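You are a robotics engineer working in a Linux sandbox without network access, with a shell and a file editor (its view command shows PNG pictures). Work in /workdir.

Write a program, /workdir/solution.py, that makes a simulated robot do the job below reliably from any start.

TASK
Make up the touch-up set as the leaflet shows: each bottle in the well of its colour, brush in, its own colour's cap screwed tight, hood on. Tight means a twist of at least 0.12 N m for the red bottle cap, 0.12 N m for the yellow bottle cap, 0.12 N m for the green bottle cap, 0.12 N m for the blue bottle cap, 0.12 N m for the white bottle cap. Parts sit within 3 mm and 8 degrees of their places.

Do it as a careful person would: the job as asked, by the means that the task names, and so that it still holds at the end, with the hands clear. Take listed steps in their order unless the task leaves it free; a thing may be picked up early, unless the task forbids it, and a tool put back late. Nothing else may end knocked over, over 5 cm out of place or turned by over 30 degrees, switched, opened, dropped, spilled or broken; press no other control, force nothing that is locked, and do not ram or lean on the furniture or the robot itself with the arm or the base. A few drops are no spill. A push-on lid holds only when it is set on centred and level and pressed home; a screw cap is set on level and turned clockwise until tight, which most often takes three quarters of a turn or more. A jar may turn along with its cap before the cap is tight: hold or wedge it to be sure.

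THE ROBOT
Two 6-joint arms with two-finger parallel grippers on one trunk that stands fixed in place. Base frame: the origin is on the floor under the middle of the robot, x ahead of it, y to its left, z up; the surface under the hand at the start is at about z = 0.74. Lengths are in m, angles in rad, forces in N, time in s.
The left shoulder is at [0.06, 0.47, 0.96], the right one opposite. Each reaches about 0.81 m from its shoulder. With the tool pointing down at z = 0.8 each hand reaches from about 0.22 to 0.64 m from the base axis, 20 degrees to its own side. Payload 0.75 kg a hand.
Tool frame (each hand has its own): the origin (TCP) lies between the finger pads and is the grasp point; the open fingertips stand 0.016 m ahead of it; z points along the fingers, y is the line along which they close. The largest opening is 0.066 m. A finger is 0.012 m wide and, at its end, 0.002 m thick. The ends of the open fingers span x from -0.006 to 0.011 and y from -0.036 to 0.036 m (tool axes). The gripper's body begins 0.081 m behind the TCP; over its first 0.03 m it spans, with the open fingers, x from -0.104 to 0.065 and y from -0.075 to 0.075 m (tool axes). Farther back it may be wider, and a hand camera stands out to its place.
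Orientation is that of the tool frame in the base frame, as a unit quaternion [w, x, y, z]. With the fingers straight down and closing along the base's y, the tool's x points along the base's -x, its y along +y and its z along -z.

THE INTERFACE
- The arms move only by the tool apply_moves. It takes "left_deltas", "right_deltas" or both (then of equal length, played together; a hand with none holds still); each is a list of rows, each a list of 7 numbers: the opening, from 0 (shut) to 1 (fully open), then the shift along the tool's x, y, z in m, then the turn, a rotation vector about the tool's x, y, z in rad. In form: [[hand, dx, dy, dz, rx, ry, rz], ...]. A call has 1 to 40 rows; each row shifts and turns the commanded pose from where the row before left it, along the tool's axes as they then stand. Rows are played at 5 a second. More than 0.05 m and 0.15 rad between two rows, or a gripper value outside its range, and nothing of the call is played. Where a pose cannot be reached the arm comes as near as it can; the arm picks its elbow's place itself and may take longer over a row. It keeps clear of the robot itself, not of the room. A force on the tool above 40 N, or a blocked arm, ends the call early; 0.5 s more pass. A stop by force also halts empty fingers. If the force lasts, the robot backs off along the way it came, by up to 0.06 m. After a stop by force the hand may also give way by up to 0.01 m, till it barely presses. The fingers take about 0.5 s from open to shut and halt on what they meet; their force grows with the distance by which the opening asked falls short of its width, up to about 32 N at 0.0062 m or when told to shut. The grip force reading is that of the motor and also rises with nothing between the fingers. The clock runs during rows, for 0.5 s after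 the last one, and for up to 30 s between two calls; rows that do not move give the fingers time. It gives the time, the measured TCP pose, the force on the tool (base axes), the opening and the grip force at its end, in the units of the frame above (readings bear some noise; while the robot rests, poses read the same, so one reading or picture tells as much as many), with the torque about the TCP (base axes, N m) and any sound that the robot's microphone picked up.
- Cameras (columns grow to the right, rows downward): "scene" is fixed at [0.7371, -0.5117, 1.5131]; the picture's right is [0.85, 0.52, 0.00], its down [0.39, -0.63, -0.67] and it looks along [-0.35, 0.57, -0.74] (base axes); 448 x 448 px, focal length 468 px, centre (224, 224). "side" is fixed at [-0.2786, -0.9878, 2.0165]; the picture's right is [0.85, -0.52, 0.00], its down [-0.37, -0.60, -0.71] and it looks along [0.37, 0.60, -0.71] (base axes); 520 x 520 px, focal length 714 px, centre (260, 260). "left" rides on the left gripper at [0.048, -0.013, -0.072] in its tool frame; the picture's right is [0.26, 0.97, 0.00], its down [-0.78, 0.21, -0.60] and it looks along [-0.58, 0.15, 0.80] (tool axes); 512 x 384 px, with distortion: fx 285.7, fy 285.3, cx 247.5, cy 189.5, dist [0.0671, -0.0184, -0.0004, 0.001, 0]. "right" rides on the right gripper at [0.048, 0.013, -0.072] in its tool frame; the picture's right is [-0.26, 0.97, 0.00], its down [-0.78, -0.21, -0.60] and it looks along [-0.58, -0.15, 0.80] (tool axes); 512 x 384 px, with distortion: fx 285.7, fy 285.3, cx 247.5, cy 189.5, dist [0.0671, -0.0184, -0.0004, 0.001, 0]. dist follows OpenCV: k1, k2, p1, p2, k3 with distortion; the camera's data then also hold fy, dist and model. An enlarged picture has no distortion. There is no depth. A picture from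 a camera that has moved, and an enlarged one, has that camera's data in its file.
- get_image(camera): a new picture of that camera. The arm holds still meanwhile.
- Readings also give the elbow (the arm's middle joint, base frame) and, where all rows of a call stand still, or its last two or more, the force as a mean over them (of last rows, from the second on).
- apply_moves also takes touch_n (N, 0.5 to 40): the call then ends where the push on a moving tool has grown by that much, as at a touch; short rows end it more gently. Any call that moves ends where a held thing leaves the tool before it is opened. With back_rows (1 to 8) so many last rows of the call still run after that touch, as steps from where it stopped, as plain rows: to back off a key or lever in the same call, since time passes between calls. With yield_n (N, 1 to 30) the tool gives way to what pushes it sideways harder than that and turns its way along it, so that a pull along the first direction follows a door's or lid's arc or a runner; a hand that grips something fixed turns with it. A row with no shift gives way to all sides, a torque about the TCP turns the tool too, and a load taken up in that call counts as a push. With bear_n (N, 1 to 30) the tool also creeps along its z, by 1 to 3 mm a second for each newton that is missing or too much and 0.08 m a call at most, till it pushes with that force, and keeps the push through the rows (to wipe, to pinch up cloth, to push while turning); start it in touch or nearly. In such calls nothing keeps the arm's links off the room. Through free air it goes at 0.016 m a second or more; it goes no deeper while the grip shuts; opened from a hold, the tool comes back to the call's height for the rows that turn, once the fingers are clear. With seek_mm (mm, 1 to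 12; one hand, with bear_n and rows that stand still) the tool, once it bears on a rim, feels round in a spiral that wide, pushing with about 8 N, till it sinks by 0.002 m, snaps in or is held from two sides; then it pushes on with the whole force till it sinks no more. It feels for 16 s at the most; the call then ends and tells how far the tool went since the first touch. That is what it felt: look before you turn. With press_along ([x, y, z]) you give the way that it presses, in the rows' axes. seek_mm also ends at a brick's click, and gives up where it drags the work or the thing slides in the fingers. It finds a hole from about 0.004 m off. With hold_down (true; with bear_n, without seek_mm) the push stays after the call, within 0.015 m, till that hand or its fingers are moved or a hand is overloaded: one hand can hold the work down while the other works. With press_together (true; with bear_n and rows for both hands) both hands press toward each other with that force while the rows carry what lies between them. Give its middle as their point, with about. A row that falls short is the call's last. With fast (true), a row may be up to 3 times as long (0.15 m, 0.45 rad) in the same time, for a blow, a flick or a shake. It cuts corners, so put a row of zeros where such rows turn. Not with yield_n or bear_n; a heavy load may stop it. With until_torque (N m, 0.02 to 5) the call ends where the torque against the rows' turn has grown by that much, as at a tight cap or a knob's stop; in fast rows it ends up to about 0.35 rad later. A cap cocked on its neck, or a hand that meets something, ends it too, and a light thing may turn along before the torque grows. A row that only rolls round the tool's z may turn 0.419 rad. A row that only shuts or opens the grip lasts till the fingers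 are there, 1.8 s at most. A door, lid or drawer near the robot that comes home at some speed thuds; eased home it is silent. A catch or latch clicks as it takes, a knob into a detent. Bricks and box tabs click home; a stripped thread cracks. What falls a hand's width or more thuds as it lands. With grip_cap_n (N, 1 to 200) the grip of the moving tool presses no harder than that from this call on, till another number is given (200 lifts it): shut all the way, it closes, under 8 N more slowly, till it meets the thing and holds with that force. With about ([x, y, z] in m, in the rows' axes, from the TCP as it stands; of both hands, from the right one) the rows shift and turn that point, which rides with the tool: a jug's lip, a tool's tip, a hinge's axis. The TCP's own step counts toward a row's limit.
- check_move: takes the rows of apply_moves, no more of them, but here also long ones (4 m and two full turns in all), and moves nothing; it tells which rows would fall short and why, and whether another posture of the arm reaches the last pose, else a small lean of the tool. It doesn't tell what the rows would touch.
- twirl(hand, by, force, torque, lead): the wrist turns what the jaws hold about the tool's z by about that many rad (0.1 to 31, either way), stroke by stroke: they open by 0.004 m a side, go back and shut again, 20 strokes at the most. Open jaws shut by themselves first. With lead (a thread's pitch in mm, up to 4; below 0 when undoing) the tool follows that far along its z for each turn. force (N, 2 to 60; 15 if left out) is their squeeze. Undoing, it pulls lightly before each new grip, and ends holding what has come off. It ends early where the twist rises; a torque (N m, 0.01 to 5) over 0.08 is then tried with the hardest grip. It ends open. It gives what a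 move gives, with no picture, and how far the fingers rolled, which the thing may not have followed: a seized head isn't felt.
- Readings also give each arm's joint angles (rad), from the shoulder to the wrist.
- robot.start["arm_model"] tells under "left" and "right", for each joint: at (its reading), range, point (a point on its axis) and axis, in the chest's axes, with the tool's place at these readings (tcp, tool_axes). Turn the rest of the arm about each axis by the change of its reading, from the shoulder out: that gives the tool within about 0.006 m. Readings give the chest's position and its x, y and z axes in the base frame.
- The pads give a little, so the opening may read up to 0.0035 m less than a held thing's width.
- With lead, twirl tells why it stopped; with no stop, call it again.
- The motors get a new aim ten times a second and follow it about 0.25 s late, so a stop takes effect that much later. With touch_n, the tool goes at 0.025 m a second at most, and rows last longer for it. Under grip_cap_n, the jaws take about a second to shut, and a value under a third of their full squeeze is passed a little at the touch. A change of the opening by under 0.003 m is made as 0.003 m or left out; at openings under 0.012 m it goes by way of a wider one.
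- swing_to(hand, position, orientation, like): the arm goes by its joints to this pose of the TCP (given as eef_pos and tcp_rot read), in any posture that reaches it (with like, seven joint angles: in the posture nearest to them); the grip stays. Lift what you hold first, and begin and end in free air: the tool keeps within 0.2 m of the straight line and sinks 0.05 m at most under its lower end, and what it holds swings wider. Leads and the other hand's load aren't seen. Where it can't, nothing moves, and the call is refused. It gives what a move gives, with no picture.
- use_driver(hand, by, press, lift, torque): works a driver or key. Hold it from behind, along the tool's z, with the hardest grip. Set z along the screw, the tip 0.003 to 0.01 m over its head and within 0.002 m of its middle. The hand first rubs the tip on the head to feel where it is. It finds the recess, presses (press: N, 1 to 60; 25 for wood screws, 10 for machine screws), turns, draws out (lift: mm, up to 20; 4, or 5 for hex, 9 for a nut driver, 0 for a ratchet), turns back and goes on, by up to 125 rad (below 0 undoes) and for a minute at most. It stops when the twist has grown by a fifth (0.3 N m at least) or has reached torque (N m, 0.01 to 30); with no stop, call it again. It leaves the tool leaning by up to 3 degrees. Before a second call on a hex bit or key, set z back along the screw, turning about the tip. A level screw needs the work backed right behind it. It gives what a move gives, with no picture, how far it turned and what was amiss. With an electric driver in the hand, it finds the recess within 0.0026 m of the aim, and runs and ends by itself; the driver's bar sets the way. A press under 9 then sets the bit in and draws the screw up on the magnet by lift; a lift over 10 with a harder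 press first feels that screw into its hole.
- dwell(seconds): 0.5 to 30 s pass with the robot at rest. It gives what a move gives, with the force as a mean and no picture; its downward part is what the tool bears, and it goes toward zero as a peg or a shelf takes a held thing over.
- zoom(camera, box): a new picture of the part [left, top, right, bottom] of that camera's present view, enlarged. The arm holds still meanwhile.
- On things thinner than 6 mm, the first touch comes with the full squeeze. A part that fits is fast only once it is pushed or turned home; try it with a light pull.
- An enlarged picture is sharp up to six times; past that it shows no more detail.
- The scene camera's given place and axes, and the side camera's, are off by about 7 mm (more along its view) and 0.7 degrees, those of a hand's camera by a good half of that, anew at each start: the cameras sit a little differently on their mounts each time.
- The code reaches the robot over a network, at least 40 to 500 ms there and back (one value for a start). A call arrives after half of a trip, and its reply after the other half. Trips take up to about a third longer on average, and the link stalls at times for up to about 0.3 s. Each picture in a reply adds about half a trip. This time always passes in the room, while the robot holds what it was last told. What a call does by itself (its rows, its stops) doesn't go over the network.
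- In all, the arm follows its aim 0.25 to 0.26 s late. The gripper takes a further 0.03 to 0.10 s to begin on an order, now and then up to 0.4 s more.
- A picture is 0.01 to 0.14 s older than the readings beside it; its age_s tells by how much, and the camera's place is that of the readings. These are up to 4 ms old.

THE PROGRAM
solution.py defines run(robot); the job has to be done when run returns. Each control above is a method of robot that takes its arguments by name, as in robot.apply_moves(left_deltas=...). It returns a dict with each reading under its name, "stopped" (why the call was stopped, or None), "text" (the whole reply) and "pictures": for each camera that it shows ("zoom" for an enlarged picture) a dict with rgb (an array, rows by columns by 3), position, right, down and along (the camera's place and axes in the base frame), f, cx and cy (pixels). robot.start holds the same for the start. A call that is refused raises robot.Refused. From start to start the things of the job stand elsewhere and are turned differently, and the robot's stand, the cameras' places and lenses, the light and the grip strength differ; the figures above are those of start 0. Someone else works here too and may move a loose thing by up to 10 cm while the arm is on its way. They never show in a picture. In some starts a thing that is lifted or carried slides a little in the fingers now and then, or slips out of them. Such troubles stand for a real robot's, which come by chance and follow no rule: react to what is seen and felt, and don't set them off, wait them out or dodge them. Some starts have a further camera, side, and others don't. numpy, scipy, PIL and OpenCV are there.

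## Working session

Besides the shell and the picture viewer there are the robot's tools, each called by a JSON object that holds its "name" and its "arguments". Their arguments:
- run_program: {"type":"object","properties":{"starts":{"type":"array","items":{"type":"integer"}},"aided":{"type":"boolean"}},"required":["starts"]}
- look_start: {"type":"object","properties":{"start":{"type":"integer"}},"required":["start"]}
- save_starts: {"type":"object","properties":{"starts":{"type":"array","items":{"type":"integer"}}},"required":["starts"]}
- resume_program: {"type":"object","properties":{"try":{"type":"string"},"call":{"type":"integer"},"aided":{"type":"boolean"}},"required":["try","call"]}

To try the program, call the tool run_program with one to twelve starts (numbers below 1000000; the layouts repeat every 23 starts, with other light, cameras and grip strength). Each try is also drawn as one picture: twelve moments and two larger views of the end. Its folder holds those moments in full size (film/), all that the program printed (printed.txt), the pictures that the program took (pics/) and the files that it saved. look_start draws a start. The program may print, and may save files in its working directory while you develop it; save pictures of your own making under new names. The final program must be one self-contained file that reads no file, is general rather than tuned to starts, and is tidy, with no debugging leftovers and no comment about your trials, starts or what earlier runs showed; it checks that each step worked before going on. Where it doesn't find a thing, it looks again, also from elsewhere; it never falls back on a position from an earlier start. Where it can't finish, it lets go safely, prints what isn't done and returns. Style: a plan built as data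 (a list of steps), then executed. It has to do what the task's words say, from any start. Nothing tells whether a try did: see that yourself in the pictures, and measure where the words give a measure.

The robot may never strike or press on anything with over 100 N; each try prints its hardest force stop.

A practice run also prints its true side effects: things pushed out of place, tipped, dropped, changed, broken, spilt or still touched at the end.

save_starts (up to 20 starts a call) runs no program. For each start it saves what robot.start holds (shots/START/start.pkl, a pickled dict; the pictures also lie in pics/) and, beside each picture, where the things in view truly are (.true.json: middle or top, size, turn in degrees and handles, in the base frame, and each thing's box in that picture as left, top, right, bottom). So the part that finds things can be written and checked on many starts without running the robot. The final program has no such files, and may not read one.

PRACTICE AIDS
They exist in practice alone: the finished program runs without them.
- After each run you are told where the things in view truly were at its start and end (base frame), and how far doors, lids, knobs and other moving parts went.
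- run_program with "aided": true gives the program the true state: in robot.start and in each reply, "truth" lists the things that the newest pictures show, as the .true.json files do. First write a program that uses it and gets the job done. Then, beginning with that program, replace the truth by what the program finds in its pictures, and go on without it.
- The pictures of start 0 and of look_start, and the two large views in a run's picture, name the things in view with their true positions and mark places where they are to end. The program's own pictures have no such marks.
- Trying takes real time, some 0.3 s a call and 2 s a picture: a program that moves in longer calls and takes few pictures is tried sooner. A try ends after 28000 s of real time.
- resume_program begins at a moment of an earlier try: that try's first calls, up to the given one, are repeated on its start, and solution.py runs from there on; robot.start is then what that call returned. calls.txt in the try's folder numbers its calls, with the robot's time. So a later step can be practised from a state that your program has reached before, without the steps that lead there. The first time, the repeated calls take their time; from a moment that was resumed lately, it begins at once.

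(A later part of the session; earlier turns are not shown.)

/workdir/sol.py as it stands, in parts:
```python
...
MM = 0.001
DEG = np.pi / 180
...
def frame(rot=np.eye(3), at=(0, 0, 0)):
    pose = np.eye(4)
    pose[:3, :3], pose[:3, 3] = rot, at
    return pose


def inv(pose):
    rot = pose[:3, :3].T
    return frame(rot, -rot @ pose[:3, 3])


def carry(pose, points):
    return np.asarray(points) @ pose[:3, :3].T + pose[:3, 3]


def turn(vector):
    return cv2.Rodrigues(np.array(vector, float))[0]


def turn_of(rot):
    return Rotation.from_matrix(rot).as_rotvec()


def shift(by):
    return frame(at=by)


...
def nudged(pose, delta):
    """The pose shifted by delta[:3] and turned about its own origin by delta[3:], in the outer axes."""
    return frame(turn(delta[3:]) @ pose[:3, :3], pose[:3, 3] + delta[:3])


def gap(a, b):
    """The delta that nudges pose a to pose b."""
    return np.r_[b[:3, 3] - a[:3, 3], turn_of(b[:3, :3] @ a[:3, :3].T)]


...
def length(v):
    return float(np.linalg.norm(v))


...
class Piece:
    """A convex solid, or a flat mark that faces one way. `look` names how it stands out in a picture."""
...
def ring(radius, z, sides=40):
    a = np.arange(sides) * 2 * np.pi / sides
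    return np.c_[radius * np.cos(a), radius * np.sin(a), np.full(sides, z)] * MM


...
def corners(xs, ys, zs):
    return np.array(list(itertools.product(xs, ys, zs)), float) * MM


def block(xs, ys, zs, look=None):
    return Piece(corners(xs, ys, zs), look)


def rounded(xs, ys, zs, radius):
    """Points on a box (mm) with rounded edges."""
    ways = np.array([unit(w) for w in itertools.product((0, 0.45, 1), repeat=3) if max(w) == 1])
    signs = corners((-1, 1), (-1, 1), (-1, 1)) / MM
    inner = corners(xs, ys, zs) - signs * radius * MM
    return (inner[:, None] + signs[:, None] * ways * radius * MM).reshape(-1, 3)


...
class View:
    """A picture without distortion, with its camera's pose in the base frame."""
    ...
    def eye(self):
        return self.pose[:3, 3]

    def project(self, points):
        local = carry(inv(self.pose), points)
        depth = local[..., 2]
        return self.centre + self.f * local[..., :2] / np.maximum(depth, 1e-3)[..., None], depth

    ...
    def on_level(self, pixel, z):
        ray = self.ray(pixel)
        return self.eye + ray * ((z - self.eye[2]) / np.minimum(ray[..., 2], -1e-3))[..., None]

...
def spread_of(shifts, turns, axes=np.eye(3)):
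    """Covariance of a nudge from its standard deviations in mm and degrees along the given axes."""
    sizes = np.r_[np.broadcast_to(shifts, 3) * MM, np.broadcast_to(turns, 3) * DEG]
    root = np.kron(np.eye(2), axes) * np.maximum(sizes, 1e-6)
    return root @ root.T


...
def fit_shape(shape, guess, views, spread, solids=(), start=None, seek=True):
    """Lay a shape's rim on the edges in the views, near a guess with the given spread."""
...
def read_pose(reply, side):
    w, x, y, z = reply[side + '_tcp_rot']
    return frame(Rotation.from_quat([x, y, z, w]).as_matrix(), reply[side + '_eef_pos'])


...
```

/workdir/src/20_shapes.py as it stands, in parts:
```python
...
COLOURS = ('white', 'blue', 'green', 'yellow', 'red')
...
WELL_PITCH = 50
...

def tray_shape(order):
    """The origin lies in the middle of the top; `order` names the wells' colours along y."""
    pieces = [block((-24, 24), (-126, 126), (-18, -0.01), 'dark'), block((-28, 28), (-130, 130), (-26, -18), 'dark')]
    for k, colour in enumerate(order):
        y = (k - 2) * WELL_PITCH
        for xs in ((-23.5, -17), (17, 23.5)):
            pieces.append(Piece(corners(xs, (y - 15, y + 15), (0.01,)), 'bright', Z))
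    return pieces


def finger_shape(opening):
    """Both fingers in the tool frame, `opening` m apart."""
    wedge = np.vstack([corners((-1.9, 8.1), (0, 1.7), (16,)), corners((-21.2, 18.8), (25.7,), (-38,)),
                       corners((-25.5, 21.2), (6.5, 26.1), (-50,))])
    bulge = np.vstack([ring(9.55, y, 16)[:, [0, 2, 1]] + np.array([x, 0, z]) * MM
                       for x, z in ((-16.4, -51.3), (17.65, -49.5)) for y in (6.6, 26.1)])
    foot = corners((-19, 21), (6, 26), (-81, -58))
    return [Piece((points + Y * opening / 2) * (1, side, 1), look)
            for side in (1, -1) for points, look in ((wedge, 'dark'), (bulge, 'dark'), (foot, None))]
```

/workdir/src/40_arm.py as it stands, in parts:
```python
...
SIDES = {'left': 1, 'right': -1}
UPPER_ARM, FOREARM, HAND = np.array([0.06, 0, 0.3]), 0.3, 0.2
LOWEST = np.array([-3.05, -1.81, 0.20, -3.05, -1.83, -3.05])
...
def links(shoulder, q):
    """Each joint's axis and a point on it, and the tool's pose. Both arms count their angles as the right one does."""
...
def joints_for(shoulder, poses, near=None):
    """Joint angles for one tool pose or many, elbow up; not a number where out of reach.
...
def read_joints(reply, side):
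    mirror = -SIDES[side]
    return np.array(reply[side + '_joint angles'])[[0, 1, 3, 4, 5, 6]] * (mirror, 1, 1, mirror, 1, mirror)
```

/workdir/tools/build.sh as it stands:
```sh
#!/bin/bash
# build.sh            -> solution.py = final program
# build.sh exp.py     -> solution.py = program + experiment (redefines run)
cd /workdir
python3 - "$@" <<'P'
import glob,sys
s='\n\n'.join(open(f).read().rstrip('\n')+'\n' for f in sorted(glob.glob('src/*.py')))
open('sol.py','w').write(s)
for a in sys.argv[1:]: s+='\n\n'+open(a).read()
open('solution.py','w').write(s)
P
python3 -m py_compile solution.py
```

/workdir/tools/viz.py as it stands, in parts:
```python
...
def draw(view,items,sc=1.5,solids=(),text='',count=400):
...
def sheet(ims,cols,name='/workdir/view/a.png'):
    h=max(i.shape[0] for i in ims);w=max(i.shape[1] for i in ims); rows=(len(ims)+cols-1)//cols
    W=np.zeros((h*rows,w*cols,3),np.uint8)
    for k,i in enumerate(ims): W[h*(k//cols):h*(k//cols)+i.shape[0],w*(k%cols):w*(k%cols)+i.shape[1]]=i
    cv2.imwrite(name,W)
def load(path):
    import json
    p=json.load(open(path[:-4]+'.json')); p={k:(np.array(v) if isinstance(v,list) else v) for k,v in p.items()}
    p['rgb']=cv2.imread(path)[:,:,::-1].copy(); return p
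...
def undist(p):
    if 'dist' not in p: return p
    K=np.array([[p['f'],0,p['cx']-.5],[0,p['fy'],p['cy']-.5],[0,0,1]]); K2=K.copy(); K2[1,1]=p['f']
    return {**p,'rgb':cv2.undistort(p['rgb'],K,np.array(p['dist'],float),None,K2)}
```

```bash
cd /workdir
python3 - <<'E'
s=open('/workdir/src/20_shapes.py').read()
a=s.index('def tray_shape'); b=s.index('def finger_shape')
s=s[:a]+'''def tray_shape():
    """The origin lies in the middle of the top, the wells along y."""
    pieces = [block((-23.8, 23.8), (-125.7, 125.7), (-20, -0.4), 'dark'), block((-27.7, 27.7), (-129.5, 129.5), (-29.2, -20), 'dark')]
    for k, colour in enumerate(COLOURS):
        y, look = (k - 2) * WELL_PITCH, 'bright' if colour == 'white' else colour
        pieces += [Piece(corners((side * 16.2, side * 23.3), (y - 15.1, y + 15.1), (0,)), look, Z) for side in (1, -1)]
        pieces.append(Piece(corners((-24.2,), (y - 21, y + 21), (-13.1, -3)), look, -X))
    return pieces


def bench_shape():
    """What is fixed round the tray, in the tray's frame: board, cleats, rack, leaflet and table."""
    pieces = [block((-199, 120), (-360, 360), (-42, -30)), block((-115, -85), (-100, 100), (5.7, 13.7))]
    for side in (1, -1):
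        pieces += [block((-115, -85), (side * 100, side * 110), (-30, 13.7)), block((-20, 20), (side * 131, side * 143), (-30, -21))]
        pieces += [block((end * 29, end * 41), (side * 95, side * 125), (-30, -21)) for end in (1, -1)]
    pieces += [Piece(ring(4.3, 13.75, 16) + np.array([-100, k * 40, 0]) * MM, 'dark', Z) for k in range(-2, 3)]
    pieces.append(Piece(np.vstack([corners((150, 400), (-250, 230), (-42,)), corners((290, 400), (-250, 230), (240,))])))
    return pieces + [block((-235, 600), (-900, 620), (-80, -42))]


'''+s[b:]
open('/workdir/src/20_shapes.py','w').write(s)
s=open('/workdir/src/40_arm.py').read()
s=s.replace("np.array([0.06, 0, 0.3]), 0.3, 0.2","np.array([0.0596, 0, 0.2999]), 0.3, 0.1998")
open('/workdir/src/40_arm.py','w').write(s)
E
tools/build.sh
cat > /tmp/c3.py <<'E'
import sys; sys.path.insert(0,'/workdir/tools')
from viz import *; from sol import *; import pickle
G=pickle.load(open('/tmp/t1.pkl','rb')); sh=tray_shape()+bench_shape(); res={}
for g in G:
    v=g['views'][0][0]; v.rgb=v.rgb.astype(np.float32)
    f=fit_shape(sh,g['pose'],[v],spread_of(5,2)); f=fit_shape(sh,f.pose,[v],spread_of(5,2),seek=False); v.rgb=None
    res.setdefault((g['s'],g['hand']),[]).append(dict(seen=inv(v.told)@f.pose,told=v.told,spread=f.spread,sup=f.support,n=f.count,q=read_joints(g['r'],g['hand']),Mtold=g['Mtold'],Mtrue=g['Mtrue'],cmd=g['cmd'],Tt=frame(at=g['Tt'][:3,3]-.002*Z)))
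pickle.dump(res,open('/tmp/c3.pkl','wb'))
E
python3 /tmp/c3.py
cat > /tmp/c4.py <<'E'
import sys,time; sys.path.insert(0,'/workdir/tools')
from viz import *; from sol import *; import pickle
res=pickle.load(open('/tmp/c3.pkl','rb'))
def torques(sh,q):
    ax,pt,T=links(sh,q)
    coms=[(pt[1]*.3+pt[2]*.7,0.8,1),(pt[2]*.45+pt[3]*.55,0.75,2),(carry(T,[-0.012,0,-0.12]),0.85,5)]
    return np.array([sum(m*9.81*np.cross(c-pt[j],-Z)@ax[j] for c,m,l in coms if j<=l) for j in range(6)])
def lin(sh,r,x,feat):
    F=feat(r); d=(F*x[12:].reshape(-1,6)).sum(0)
    ax,pt,T=links(sh,r['qq']+d); cam=T@r['Mtrue']@nudged(np.eye(4),x[:6])
    seen=cam@r['seen']; o=seen[:3,3]
    e=gap(seen,nudged(r['Tt'],x[6:12]))
    Jq=np.c_[np.cross(ax,o-pt),ax].T; A=cam[:3,:3].T
    Jm=np.c_[np.r_[A.T,np.zeros((3,3))],np.c_[np.cross(A,o-cam[:3,3]),A].T]
    r['tcperr']=e[:3]+np.cross(e[3:],T[:3,3]-o)
    return e,np.c_[Jm,-np.eye(6),np.hstack([Jq*f for f in F])]
modes={'off':lambda r:np.array([np.ones(6)]),'comp':lambda r:np.array([np.ones(6),r['tau']]),'play':lambda r:np.array([np.ones(6),r['tau'],np.tanh(r['tau']/0.02)]),
 'dir':lambda r:np.array([np.ones(6),r['tau'],np.tanh(r['tau']/0.02),r['dir']]),
 'sin':lambda r:np.array([np.ones(6),r['tau'],np.tanh(r['tau']/0.02),r['dir'],np.sin(r['qq']),np.cos(r['qq'])])}
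if __name__=='__main__':
  for (s,hand),R in res.items():
    sh=np.array([0.06,0.47*SIDES[hand],0.96]); prev=None
    for r in R:
        r['qq']=joints_for(sh,r['told']@inv(r['Mtold']),r['q'])
        if not np.isfinite(r['qq']).all() or abs(r['qq']-r['q']).max()>.02: r['qq']=r['q']
        r['tau']=torques(sh,r['qq'])
        r['dir']=np.zeros(6) if prev is None else np.tanh((r['qq']-prev)/0.01); prev=r['qq']
    G=[r for r in R if r['sup']>0.7 and r['n']>60]
    W=[np.linalg.cholesky(np.linalg.inv(r['spread']+spread_of(.3,.1))).T for r in G]
    for name,feat in modes.items():
        n=len(feat(G[0])); sig=np.r_[[.0005]*3,[.002]*3,.002,.002,.0003,.0003,.0003,.004,[.04]*6,[.02]*6*(n-1)]; x=np.zeros(len(sig))
        for it in range(7):
            L=[lin(sh,r,x,feat) for r in G]; H=np.diag(sig**-2.); b=-x/sig**2
            for (e,J),w in zip(L,W):
                k=1/(1+(w@e)@(w@e)/(12 if it>2 else 1000)); A=w@J; H+=k*A.T@A; b+=k*A.T@(w@e)
            x+=np.linalg.solve(H,b)
        e=np.array([l[0] for l in L]); t=np.array([r['tcperr'] for r in G])
        print(s,hand,len(G),name.ljust(4),'med tcp mm',np.median(abs(t),0).round(5)/MM,'deg',(np.median(abs(e[:,3:]),0)/DEG).round(2),'p90',np.percentile(np.linalg.norm(t,axis=1),90).round(4)/MM)
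        if name=='dir':
            print('   mount',(x[:3]/MM).round(1),(x[3:6]/DEG).round(2),'tray',(x[6:9]/MM).round(1),'off',(x[12:18]/DEG).round(2))
            print('   comp',(x[18:24]/DEG).round(2),'play',(x[24:30]/DEG).round(2),'dir',(x[30:36]/DEG).round(2))
  pickle.dump(res,open('/tmp/c4.pkl','wb'))
E
python3 /tmp/c4.py
```

```text
3 right 89 off  med tcp mm [0.22 0.16 0.21] deg [0.06 0.07 0.03] p90 1.2
3 right 89 comp med tcp mm [0.23 0.2  0.19] deg [0.06 0.07 0.03] p90 1.2
3 right 89 play med tcp mm [0.24 0.19 0.18] deg [0.06 0.07 0.03] p90 1.2
3 right 89 dir  med tcp mm [0.23 0.18 0.19] deg [0.06 0.07 0.03] p90 1.2
   mount [0.6 0.1 0.8] [ 0.16  0.03 -0.01] tray [-1.3 -1.9  0. ] off [ 0.57  0.32 -0.26 -2.39  1.23 -1.14]
   comp [ 0.    0.01 -0.08  0.02 -0.09  0.34] play [ 0.    0.08 -0.06 -0.01  0.42 -0.01] dir [-0. -0.  0.  0. -0.  0.]
3 right 89 sin  med tcp mm [0.25 0.19 0.17] deg [0.05 0.06 0.04] p90 1.2
3 left 84 off  med tcp mm [0.55 0.27 0.35] deg [0.14 0.29 0.04] p90 2.7
3 left 84 comp med tcp mm [0.55 0.26 0.39] deg [0.14 0.3  0.04] p90 2.7
3 left 84 play med tcp mm [0.55 0.26 0.38] deg [0.13 0.29 0.05] p90 2.7
3 left 84 dir  med tcp mm [0.56 0.25 0.39] deg [0.13 0.29 0.05] p90 2.7
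   mount [-1.1 -0.1 -0.1] [ 0.03 -0.03  0.05] tray [-1.9 -1.   0.1] off [ 0.87 -0.04  0.05 -1.87  1.05  2.14]
   comp [ 0.    0.01  0.01 -0.14  0.08  0.  ] play [ 0.   -0.01  0.01  0.   -0.04  0.02] dir [ 0. -0. -0.  0.  0.  0.]
3 left 84 sin  med tcp mm [0.53 0.25 0.39] deg [0.15 0.28 0.05] p90 2.7
16 right 96 off  med tcp mm [0.27 0.26 0.21] deg [0.08 0.08 0.04] p90 1.2999999999999998
16 right 96 comp med tcp mm [0.26 0.24 0.22] deg [0.09 0.09 0.05] p90 1.2
16 right 96 play med tcp mm [0.27 0.24 0.21] deg [0.09 0.09 0.05] p90 1.2
16 right 96 dir  med tcp mm [0.24 0.25 0.21] deg [0.08 0.09 0.04] p90 1.2
   mount [ 0.8 -0.5 -0.2] [-0.12  0.09  0.02] tray [2.7 1.7 0.2] off [-0.11 -0.04 -0.22  0.62 -0.9   0.39]
   comp [ 0.    0.01  0.05 -0.06 -0.01  0.07] play [ 0.   -0.01 -0.06  0.01 -0.01 -0.02] dir [-0.    0.    0.    0.    0.01 -0.02]
16 right 96 sin  med tcp mm [0.21 0.27 0.19] deg [0.08 0.08 0.04] p90 1.2
16 left 86 off  med tcp mm [0.31 0.19 0.18] deg [0.09 0.12 0.04] p90 1.4
16 left 86 comp med tcp mm [0.32 0.19 0.17] deg [0.08 0.13 0.04] p90 1.4
16 left 86 play med tcp mm [0.33 0.2  0.18] deg [0.08 0.12 0.04] p90 1.4
16 left 86 dir  med tcp mm [0.32 0.19 0.19] deg [0.09 0.12 0.04] p90 1.4
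   mount [-0.8  0.1  0.4] [-0.07 -0.08 -0.02] tray [-0.4 -0.6  0.3] off [ 0.69 -0.05 -0.08 -1.81  0.78 -0.01]
   comp [ 0.   -0.01  0.04  0.13 -0.18  0.1 ] play [ 0.   -0.01 -0.02 -0.    0.05 -0.02] dir [-0.    0.   -0.01 -0.   -0.02 -0.  ]
16 left 86 sin  med tcp mm [0.32 0.19 0.23] deg [0.08 0.13 0.04] p90 1.2
18 right 93 off  med tcp mm [0.3  0.26 0.3 ] deg [0.07 0.12 0.04] p90 1.9
18 right 93 comp med tcp mm [0.29 0.26 0.3 ] deg [0.07 0.1  0.05] p90 1.9
18 right 93 play med tcp mm [0.29 0.28 0.3 ] deg [0.07 0.1  0.05] p90 1.9
18 right 93 dir  med tcp mm [0.27 0.28 0.28] deg [0.07 0.1  0.05] p90 1.9
   mount [ 0.4 -0.9 -0.2] [0.01 0.09 0.05] tray [-2.2 -0.4 -0.1] off [-0.42 -0.1   0.1   0.62  0.68  1.29]
   comp [ 0.   -0.    0.05 -0.13 -0.14 -0.09] play [ 0.   -0.03  0.03 -0.02 -0.01 -0.03] dir [-0.   -0.   -0.01 -0.02 -0.   -0.01]
18 right 93 sin  med tcp mm [0.25 0.25 0.28] deg [0.07 0.1  0.05] p90 1.7
18 left 91 off  med tcp mm [0.4  0.23 0.4 ] deg [0.11 0.2  0.05] p90 2.0
18 left 91 comp med tcp mm [0.44 0.27 0.39] deg [0.12 0.19 0.04] p90 2.0
18 left 91 play med tcp mm [0.43 0.27 0.39] deg [0.12 0.19 0.04] p90 2.0
18 left 91 dir  med tcp mm [0.45 0.25 0.41] deg [0.12 0.2  0.05] p90 2.0
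   mount [0.  1.  0.4] [-0.11  0.01  0.  ] tray [-2.5  1.9 -0.1] off [ 0.02  0.16  0.11  0.68  1.31 -1.07]
   comp [ 0.   -0.   -0.03  0.01  0.03 -0.02] play [ 0.    0.04  0.03 -0.01 -0.01 -0.02] dir [-0.   -0.02 -0.01 -0.02 -0.   -0.01]
18 left 91 sin  med tcp mm [0.44 0.22 0.37] deg [0.12 0.2  0.06] p90 2.0
```

```bash
cd /workdir
cat > src/40_arm.py <<'E'
# ---------------------------------------------------------------- the arm's joints

SIDES = {'left': 1, 'right': -1}
UPPER_ARM, FOREARM, HAND = np.array([0.0596, 0, 0.2999]), 0.3, 0.1998
LOWEST = np.array([-1.9, -1.4, 0.60, -2.6, 0.33, -2.95])
HIGHEST = np.array([1.9, 1.15, 2.90, 2.6, 2.10, 2.95])
FULL_OPENING = 0.066
STIFFNESS = np.array([60, 58, 245, 25, 40, 10])         # N m per rad


def links(shoulder, q):
    """Each joint's axis and a point on it, and the tool's pose. Both arms count their angles as the right one does."""
    rot, at, axes, points = np.eye(3), shoulder, [], []
    for angle, axis, reach in zip(q, (Z, Y, Y, Z, Y, Z), (0 * Z, UPPER_ARM, FOREARM * Z, 0 * Z, HAND * Z, 0 * Z)):
        axes.append(rot @ axis)
        points.append(at)
        rot = rot @ turn(axis * angle)
        at = at + rot @ reach
    return np.array(axes), np.array(points), frame(rot, at)


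def jacobian(shoulder, q, point=None):
    """The nudge of the tool, about the point or else its own origin, for a turn of each joint."""
    axes, points, tool = links(shoulder, q)
    return np.c_[np.cross(axes, (tool[:3, 3] if point is None else point) - points), axes].T


def joints_for(shoulder, poses):
    """Joint angles for one tool pose or many, with the elbow up and the wrist unflipped; not a number where out of reach."""
    poses = np.asarray(poses)
    wrist = poses[..., :3, 3] - HAND * poses[..., :3, 2] - shoulder
    out, far, upper = np.hypot(wrist[..., 0], wrist[..., 1]), np.linalg.norm(wrist, axis=-1), length(UPPER_ARM)
    crook = np.arctan2(UPPER_ARM[0], UPPER_ARM[2])
    with np.errstate(invalid='ignore'):
        bend = np.arccos((far ** 2 - upper ** 2 - FOREARM ** 2) / (2 * upper * FOREARM))
    waist = np.arctan2(wrist[..., 1], wrist[..., 0])
    lift = np.arctan2(out, wrist[..., 2]) - np.arctan2(FOREARM * np.sin(bend), upper + FOREARM * np.cos(bend)) - crook
    pitch, zero = lift + bend + crook, np.zeros_like(waist)
    cw, sw, cp, sp = np.cos(waist), np.sin(waist), np.cos(pitch), np.sin(pitch)
    back = np.stack([np.stack([cw * cp, sw * cp, -sp], -1), np.stack([-sw, cw, zero], -1),
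                     np.stack([cw * sp, sw * sp, cp], -1)], -2)
    m = back @ poses[..., :3, :3]
    return np.stack([waist, lift, bend + crook, np.arctan2(m[..., 1, 2], m[..., 0, 2]),
                     np.arccos(np.clip(m[..., 2, 2], -1, 1)), np.arctan2(m[..., 2, 1], -m[..., 2, 0])], -1)


def room_to_limits(q):
    """The least angle between any joint and the end of the range in which it works well."""
    return np.nan_to_num(np.minimum(q - LOWEST, HIGHEST - q).min(-1), nan=-1.0)


def give(shoulder, q):
    """How far each joint sags under the arm's weight, and how far friction lets it trail its aim."""
    axes, points, tool = links(shoulder, q)
    hand = 8.3 * np.cross(carry(tool, (-0.012, 0, -0.12)) - points, -Z)
    arm = np.cross(8.8 * (points[2] - points[1]) + 4.0 * (points[3] - points[1]), -Z) @ axes[1]
    load = (hand * axes).sum(1) + arm * np.eye(6)[1]
    sag = load * (0, 3.3, 0.8, 6, 6, 0) + (0, 0, 3.5, 0, 0, 0)
    return sag * 0.001, (np.array([2.5, 10, 8, 3.5, 4.5, 4.5]) + abs(load) * (0, 1.1, 0, 0, 0, 0)) * 0.001


def eased(count):
    """Shares of a way for so many rows, setting out and arriving gently."""
    speed = np.minimum(np.minimum(np.arange(count) + 1.0, 0.75 * (count - np.arange(count)) - 0.35), 2)
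    return np.cumsum(speed) / speed.sum()


class Trouble(Exception):
    """A step did not go as it should."""


class Arm:
    """One arm. Its poses and joint angles are the true ones: the readings plus the errors that calibration finds."""

    def __init__(self, robot, side):
        self.robot, self.side = robot, side
        self.mounting = np.array([0.06, 0.47 * SIDES[side], 0.96])
        self.errors = np.zeros(15)                      # joints' zeros, the camera's mount, the shoulder's place
        self.habit = np.zeros((2, 6))                   # what each joint was seen to trail beyond `give`, falling and rising
        self.lean = np.zeros(6)                         # the side of its friction on which each joint rests
        self.opening, self.squeeze = FULL_OPENING, 200
        self.held = self.aim = None
        self.note(robot.start)
        self.told_mount = inv(links(self.mounting, self.reading)[2]) @ View(robot.start['pictures'][side]).told

    @property
    def shoulder(self):
        return self.mounting + self.errors[12:]

    @property
    def mount(self):
        return nudged(self.told_mount, self.errors[6:12])

    @property
    def joints(self):
        return self.reading + self.errors[:6]

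    @property
    def pose(self):
        return self.pose_at(self.joints)

    def pose_at(self, joints):
        return links(self.shoulder, joints)[2]

    def joints_at(self, poses):
        return joints_for(self.shoulder, poses)

    def note(self, reply):
        mirror = -SIDES[self.side]
        self.reading = np.array(reply[self.side + '_joint angles'])[[0, 1, 3, 4, 5, 6]] * (mirror, 1, 1, mirror, 1, mirror)
        self.width = reply[self.side + '_finger_gap']
        self.torque = np.array(reply[self.side + '_wrist_torque'])
        self.reply = reply

    def note_camera(self, told):
        """A picture tells the arm's pose afresh."""
        slope = jacobian(self.mounting, self.reading)
        miss = gap(links(self.mounting, self.reading)[2], told @ inv(self.told_mount))
        self.reading = self.reading + np.linalg.solve(slope.T @ slope + 1e-4 * np.eye(6), slope.T @ miss)

    def take_aim(self):
        """Give the motors a known aim that keeps the arm where it is."""
        self.aim, self.lean = self.reading - give(self.mounting, self.reading)[0], np.zeros(6)
        pose = links(self.mounting, self.aim)[2]
        x, y, z, w = Rotation.from_matrix(pose[:3, :3]).as_quat()
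        self.note(self.robot.swing_to(hand=self.side, position=pose[:3, 3].tolist(), orientation=[w, x, y, z]))
        self.aim_known = True

    def play(self, aims, **options):
        """Send the motors through these aims, a row or more for each. Returns why the robot stopped short, if it did."""
        rows, at = [], links(self.mounting, self.aim)[2]
        for aim in aims:
            whole = gap(at, links(self.mounting, aim)[2])
            parts = int(max(length(whole[:3]) / 0.047, length(whole[3:]) / 0.142)) + 1
            for k in range(1, parts + 1):
                pose = links(self.mounting, self.aim + (aim - self.aim) * k / parts)[2]
                step, at = inv(at) @ pose, pose
                rows.append([self.opening / FULL_OPENING, *step[:3, 3].tolist(), *turn_of(step[:3, :3]).tolist()])
            self.aim = aim
        for k in range(0, len(rows), 40):
            self.note(self.robot.apply_moves(**{self.side + '_deltas': rows[k:k + 40]}, grip_cap_n=self.squeeze, **options))
            if self.reply['stopped']:
                self.aim, self.lean, self.aim_known = self.reading - give(self.mounting, self.reading)[0], np.zeros(6), False
                return self.reply['stopped']
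        return None

    def follow(self, path, free=True, **options):
        """Move through these joint angles, a row for each, aiming past them by the joints' sag and friction."""
        aims, start = [], self.reading
        edge = start
        for joints in path:
            wanted = joints - self.errors[:6]
            moving = abs(wanted - edge) > 0.0009
            self.lean = np.where(moving, np.sign(wanted - edge), self.lean)
            edge = np.where(moving, wanted, edge)
            sag, trail = give(self.mounting, wanted)
            habit = np.where(self.lean > 0, self.habit[1], self.habit[0])
            aims.append(np.where(edge != start, wanted - sag + trail * self.lean - habit, self.aim))
        stopped = self.play(aims, **options)
        if free and not stopped:
            sure = abs(edge - start) > 0.004
            self.habit[(self.lean > 0).astype(int), np.arange(6)] += 0.3 * sure * np.clip(self.reading - wanted, -0.01, 0.01)
        return stopped

    def line(self, start, goal, stride=0.02):
        """Joint angles along the straight way between two poses."""
        whole = gap(start, goal)
        count = int(max(length(whole[:3]) / stride, length(whole[3:]) / (5 * stride)) + 2)
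        path = self.joints_at([nudged(start, whole * share) for share in eased(count)])
        if not np.isfinite(path).all():
            raise Trouble('out of reach')
        return list(path)

    def slide(self, goal, stride=0.02, **options):
        return self.follow(self.line(self.pose, goal, stride), **options)

    def settle(self, goal, within=1.0 * MM, height=1.5 * MM, tries=4):
        """Trim the pose till the TCP is that near the goal. Small sideways misses are left to the wrist, which is finer."""
        for _ in range(tries):
            miss = gap(self.pose, goal)
            rough = abs(miss[2]) > height or length(miss[3:]) > 1.5 * DEG or length(miss[:2]) > 3 * MM
            if not rough and length(miss[:2]) < within:
                return True
            slope = jacobian(self.shoulder, self.joints)
            weights = 1 / np.array([0.3 * MM, 0.3 * MM, height, DEG, DEG, DEG])
            effort = np.full(6, 30) if rough else np.array([300, 3000, 500, 100, 100, 100])
            step = np.linalg.lstsq(np.vstack([slope * weights[:, None], np.diag(effort)]), np.r_[miss * weights, np.zeros(6)])[0]
            self.follow([self.joints + step])
        return False

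    def push(self, force, rows=3, **options):
        """Bear on what the tool touches with a force (N, base axes)."""
        sag, trail = give(self.mounting, self.reading)
        torques = jacobian(self.shoulder, self.joints)[:3].T @ force
        self.lean = np.sign(torques) * np.eye(6)[1]
        goal = self.reading - sag + torques / STIFFNESS + trail * self.lean
        return self.play([self.aim + (goal - self.aim) * k / rows for k in range(1, rows + 1)], **options)

    def grip(self, opening, squeeze=200):
        self.opening, self.squeeze = float(np.clip(opening, 0, FULL_OPENING)), squeeze
        return self.play([self.aim])
E
cat > src/50_calibration.py <<'E'
# ---------------------------------------------------------------- calibration

class Calibration:
    """Finds the arms' errors and the tray's place together, from all pictures of the tray and the fingers so far."""

    ARM_SPREAD = np.r_[np.array([0.7, 0.4, 0.4, 2, 2, 2]) * DEG, [4 * MM] * 3, [0.25 * DEG] * 3, [1.2 * MM] * 3]
    TRAY_SPREAD = np.array([15 * MM, 15 * MM, 0.2 * MM, 0.03 * DEG, 0.03 * DEG, 2 * DEG])

    def __init__(self, arms, tray_guess):
        self.arms, self.guess, self.tray = list(arms), tray_guess, tray_guess
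        self.sightings, self.mounts = [], {}
        self.covariance = np.diag(np.r_[self.ARM_SPREAD, self.ARM_SPREAD, self.TRAY_SPREAD] ** 2)

    def saw_fingers(self, arm, mount, spread):
        self.mounts[arm.side] = gap(arm.told_mount, mount), np.linalg.inv(spread + spread_of(0.3, 0.1))
        self.solve()

    def saw_tray(self, arm, view, fit):
        firmness = np.linalg.inv(fit.spread + spread_of(0.35, 0.08))
        self.sightings.append((arm, view.reading, inv(view.pose) @ fit.pose, firmness))
        self.solve()

    def camera_slope(self, arm, reading, point):
        """The camera's pose, and how errors nudge what it sees at a point, relative to the tray's own nudge."""
        joints = reading + arm.errors[:6]
        tool = arm.pose_at(joints)
        camera, axes = tool @ arm.mount, tool[:3, :3]
        point = carry(camera, point)
        first = 15 * self.arms.index(arm)
        slope = np.zeros((6, 36))
        slope[:, first:first + 6] = jacobian(arm.shoulder, joints, point)
        slope[:3, first + 6:first + 9] = axes
        slope[:, first + 9:first + 12] = np.c_[np.cross(axes.T, point - camera[:3, 3]), axes.T].T
        slope[:3, first + 12:first + 15] = np.eye(3)
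        return camera, slope

    def doubt(self, arm, point):
        """Covariance of the pose in which this arm's camera now shows something at a point, as against the tray."""
        slope = self.camera_slope(arm, arm.reading, carry(inv(arm.pose @ arm.mount), point))[1]
        slope[:, 30:] = -np.eye(6)
        slope[:3, 33:] = np.cross(point - self.tray[:3, 3], np.eye(3)).T
        return slope @ self.covariance @ slope.T + spread_of(0.5, 0.15)

    def solve(self):
        prior = np.r_[self.ARM_SPREAD, self.ARM_SPREAD, self.TRAY_SPREAD] ** -2
        for _ in range(3 if len(self.sightings) < 20 else 1):
            state = np.r_[self.arms[0].errors, self.arms[1].errors, gap(self.guess, self.tray)]
            firmness, pull = np.diag(prior), -prior * state
            for k, arm in enumerate(self.arms):
                if arm.side in self.mounts:
                    seen, weight = self.mounts[arm.side]
                    part = slice(15 * k + 6, 15 * k + 12)
                    firmness[part, part] += weight
                    pull[part] += weight @ (seen - state[part])
            for arm, reading, seen, weight in self.sightings:
                camera, slope = self.camera_slope(arm, reading, seen[:3, 3])
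                slope[:, 30:] = -np.eye(6)
                miss = gap(camera @ seen, self.tray)
                oddity = miss @ np.linalg.solve(np.linalg.inv(weight) + slope @ self.covariance @ slope.T, miss)
                weight = weight / (1 + oddity / 15)
                firmness += slope.T @ weight @ slope
                pull += slope.T @ weight @ miss
            self.covariance = np.linalg.inv(firmness)
            state += self.covariance @ pull
            self.arms[0].errors, self.arms[1].errors = state[:15], state[15:30]
            self.tray = nudged(self.guess, state[30:])
E
python3 - <<'E'
import sys; sys.path.insert(0,'/workdir/tools')
from viz import *; import pickle
st=pickle.load(open('/workdir/shots/0/start.pkl','rb'))
V={k:sol.View(undist(p)) for k,p in st['pictures'].items()}
for z in(.81,.833,.85):
    print(z,V['scene'].on_level((397/1.5,92/1.5),z),V['side'].on_level(((925-780)/1.5,235/1.5),z),V['side'].on_level(((1370-780)/1.5,745/1.5),z),V['scene'].on_level((0,330/1.5),z))
E
```

```text
0.81 [0.1742 0.6376 0.81  ] [0.1725 0.6176 0.81  ] [ 0.2399 -0.5997  0.81  ] [ 0.0134 -0.2021  0.81  ]
0.833 [0.1926 0.6    0.833 ] [0.1639 0.587  0.833 ] [ 0.23   -0.6071  0.833 ] [ 0.037  -0.2122  0.833 ]
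0.85 [0.2062 0.5723 0.85  ] [0.1575 0.5644 0.85  ] [ 0.2227 -0.6125  0.85  ] [ 0.0545 -0.2197  0.85  ]
```

```bash
cd /workdir && cat >> src/20_shapes.py <<'E'


def hood_shape():
    """The long side lies along y."""
    return [Piece(rounded((-7, 7), (-25, 25), (31.5, 49.5), 2.5), 'dark', coarse=corners((-7, 7), (-25, 25), (31.5, 49.5))),
            block((-28, 28), (-130, 130), (-49.5, 31.5))]


def gripper_balls(side, opening):
    """Points and balls that outline the gripper in the tool frame: rows of x, y, z and radius."""
    balls = []
    for z in (16, 11, 6, 0, -7, -15, -24, -34, -44, -54, -61):
        low, high = np.interp(z, (-61, -52, 16), (-21, -26, -1.9)), np.interp(z, (-61, -50, -38, 16), (22, 27, 20, 8.1))
        inner, outer = np.interp(z, (-50, 16), (6.5, 0)), np.interp(z, (-38, 16), (26, 1.7))
        xs, ys = np.linspace(low, high, 3 if z > -10 else 4), np.linspace(inner, outer, 2 if z > -10 else 3)
        rim = [(x, y) for x in xs for y in ys if x in xs[[0, -1]] or y in ys[[0, -1]]]
        balls += [(x, way * (y + opening / MM / 2), z, 0) for x, y in rim for way in (1, -1)]
    balls += [(x, y, -90, 10) for x in (-11, 11) for y in np.linspace(-66, 66, 7)]
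    balls += [(x, y, z, 12) for x, z in ((-93, -107), (-80, -113), (-67, -119), (-90, -119)) for y in (-10, 10)]
    balls += [(49, -13 * SIDES[side], -76, 16), (30, -13 * SIDES[side], -88, 12), (-42, 0, -122, 16)]
    balls += [(0, 0, z, 36) for z in (-125, -160, -200)]
    return np.array(balls) * MM
E
tools/build.sh
cat > /tmp/g1.py <<'E'
import sys; sys.path.insert(0,'/workdir/tools')
from shapefit import *; import pickle
_,G=pickle.load(open('/tmp/f2.pkl','rb'))
st,sh=pickle.load(open('runs/009_start18/shots.pkl','rb')); ims=[]
for (r,wide,close,sc),g in zip(sh,G):
    T=read_pose(r,'right') if 0 else frame(Rotation.from_quat(np.roll(r['right_tcp_rot'],-1)).as_matrix(),r['right_eef_pos'])
    vc=g['views'][0][0]; f=fit_shape(finger_shape(r['right_finger_gap']),g['pose']@shift([-.002,0,0]),[vc],spread_of(2,.7))
    v=View(wide); v.pose=inv(T)@v.told; v.rgb=255*(v.rgb/255)**.6; im=draw(v,[],1.5)
    B=gripper_balls('right',r['right_finger_gap']); px,d=v.project(carry(f.pose,B[:,:3]))
    for u,z,b in zip(px,d,B): cv2.circle(im,tuple((u*1.5).round().astype(int)),max(int(b[3]*v.f/z*1.5),0),(255,0,255),1)
    ims.append(im)
sheet(ims[:4],2)
E
python3 /tmp/g1.py
```

```text
(no output)
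```

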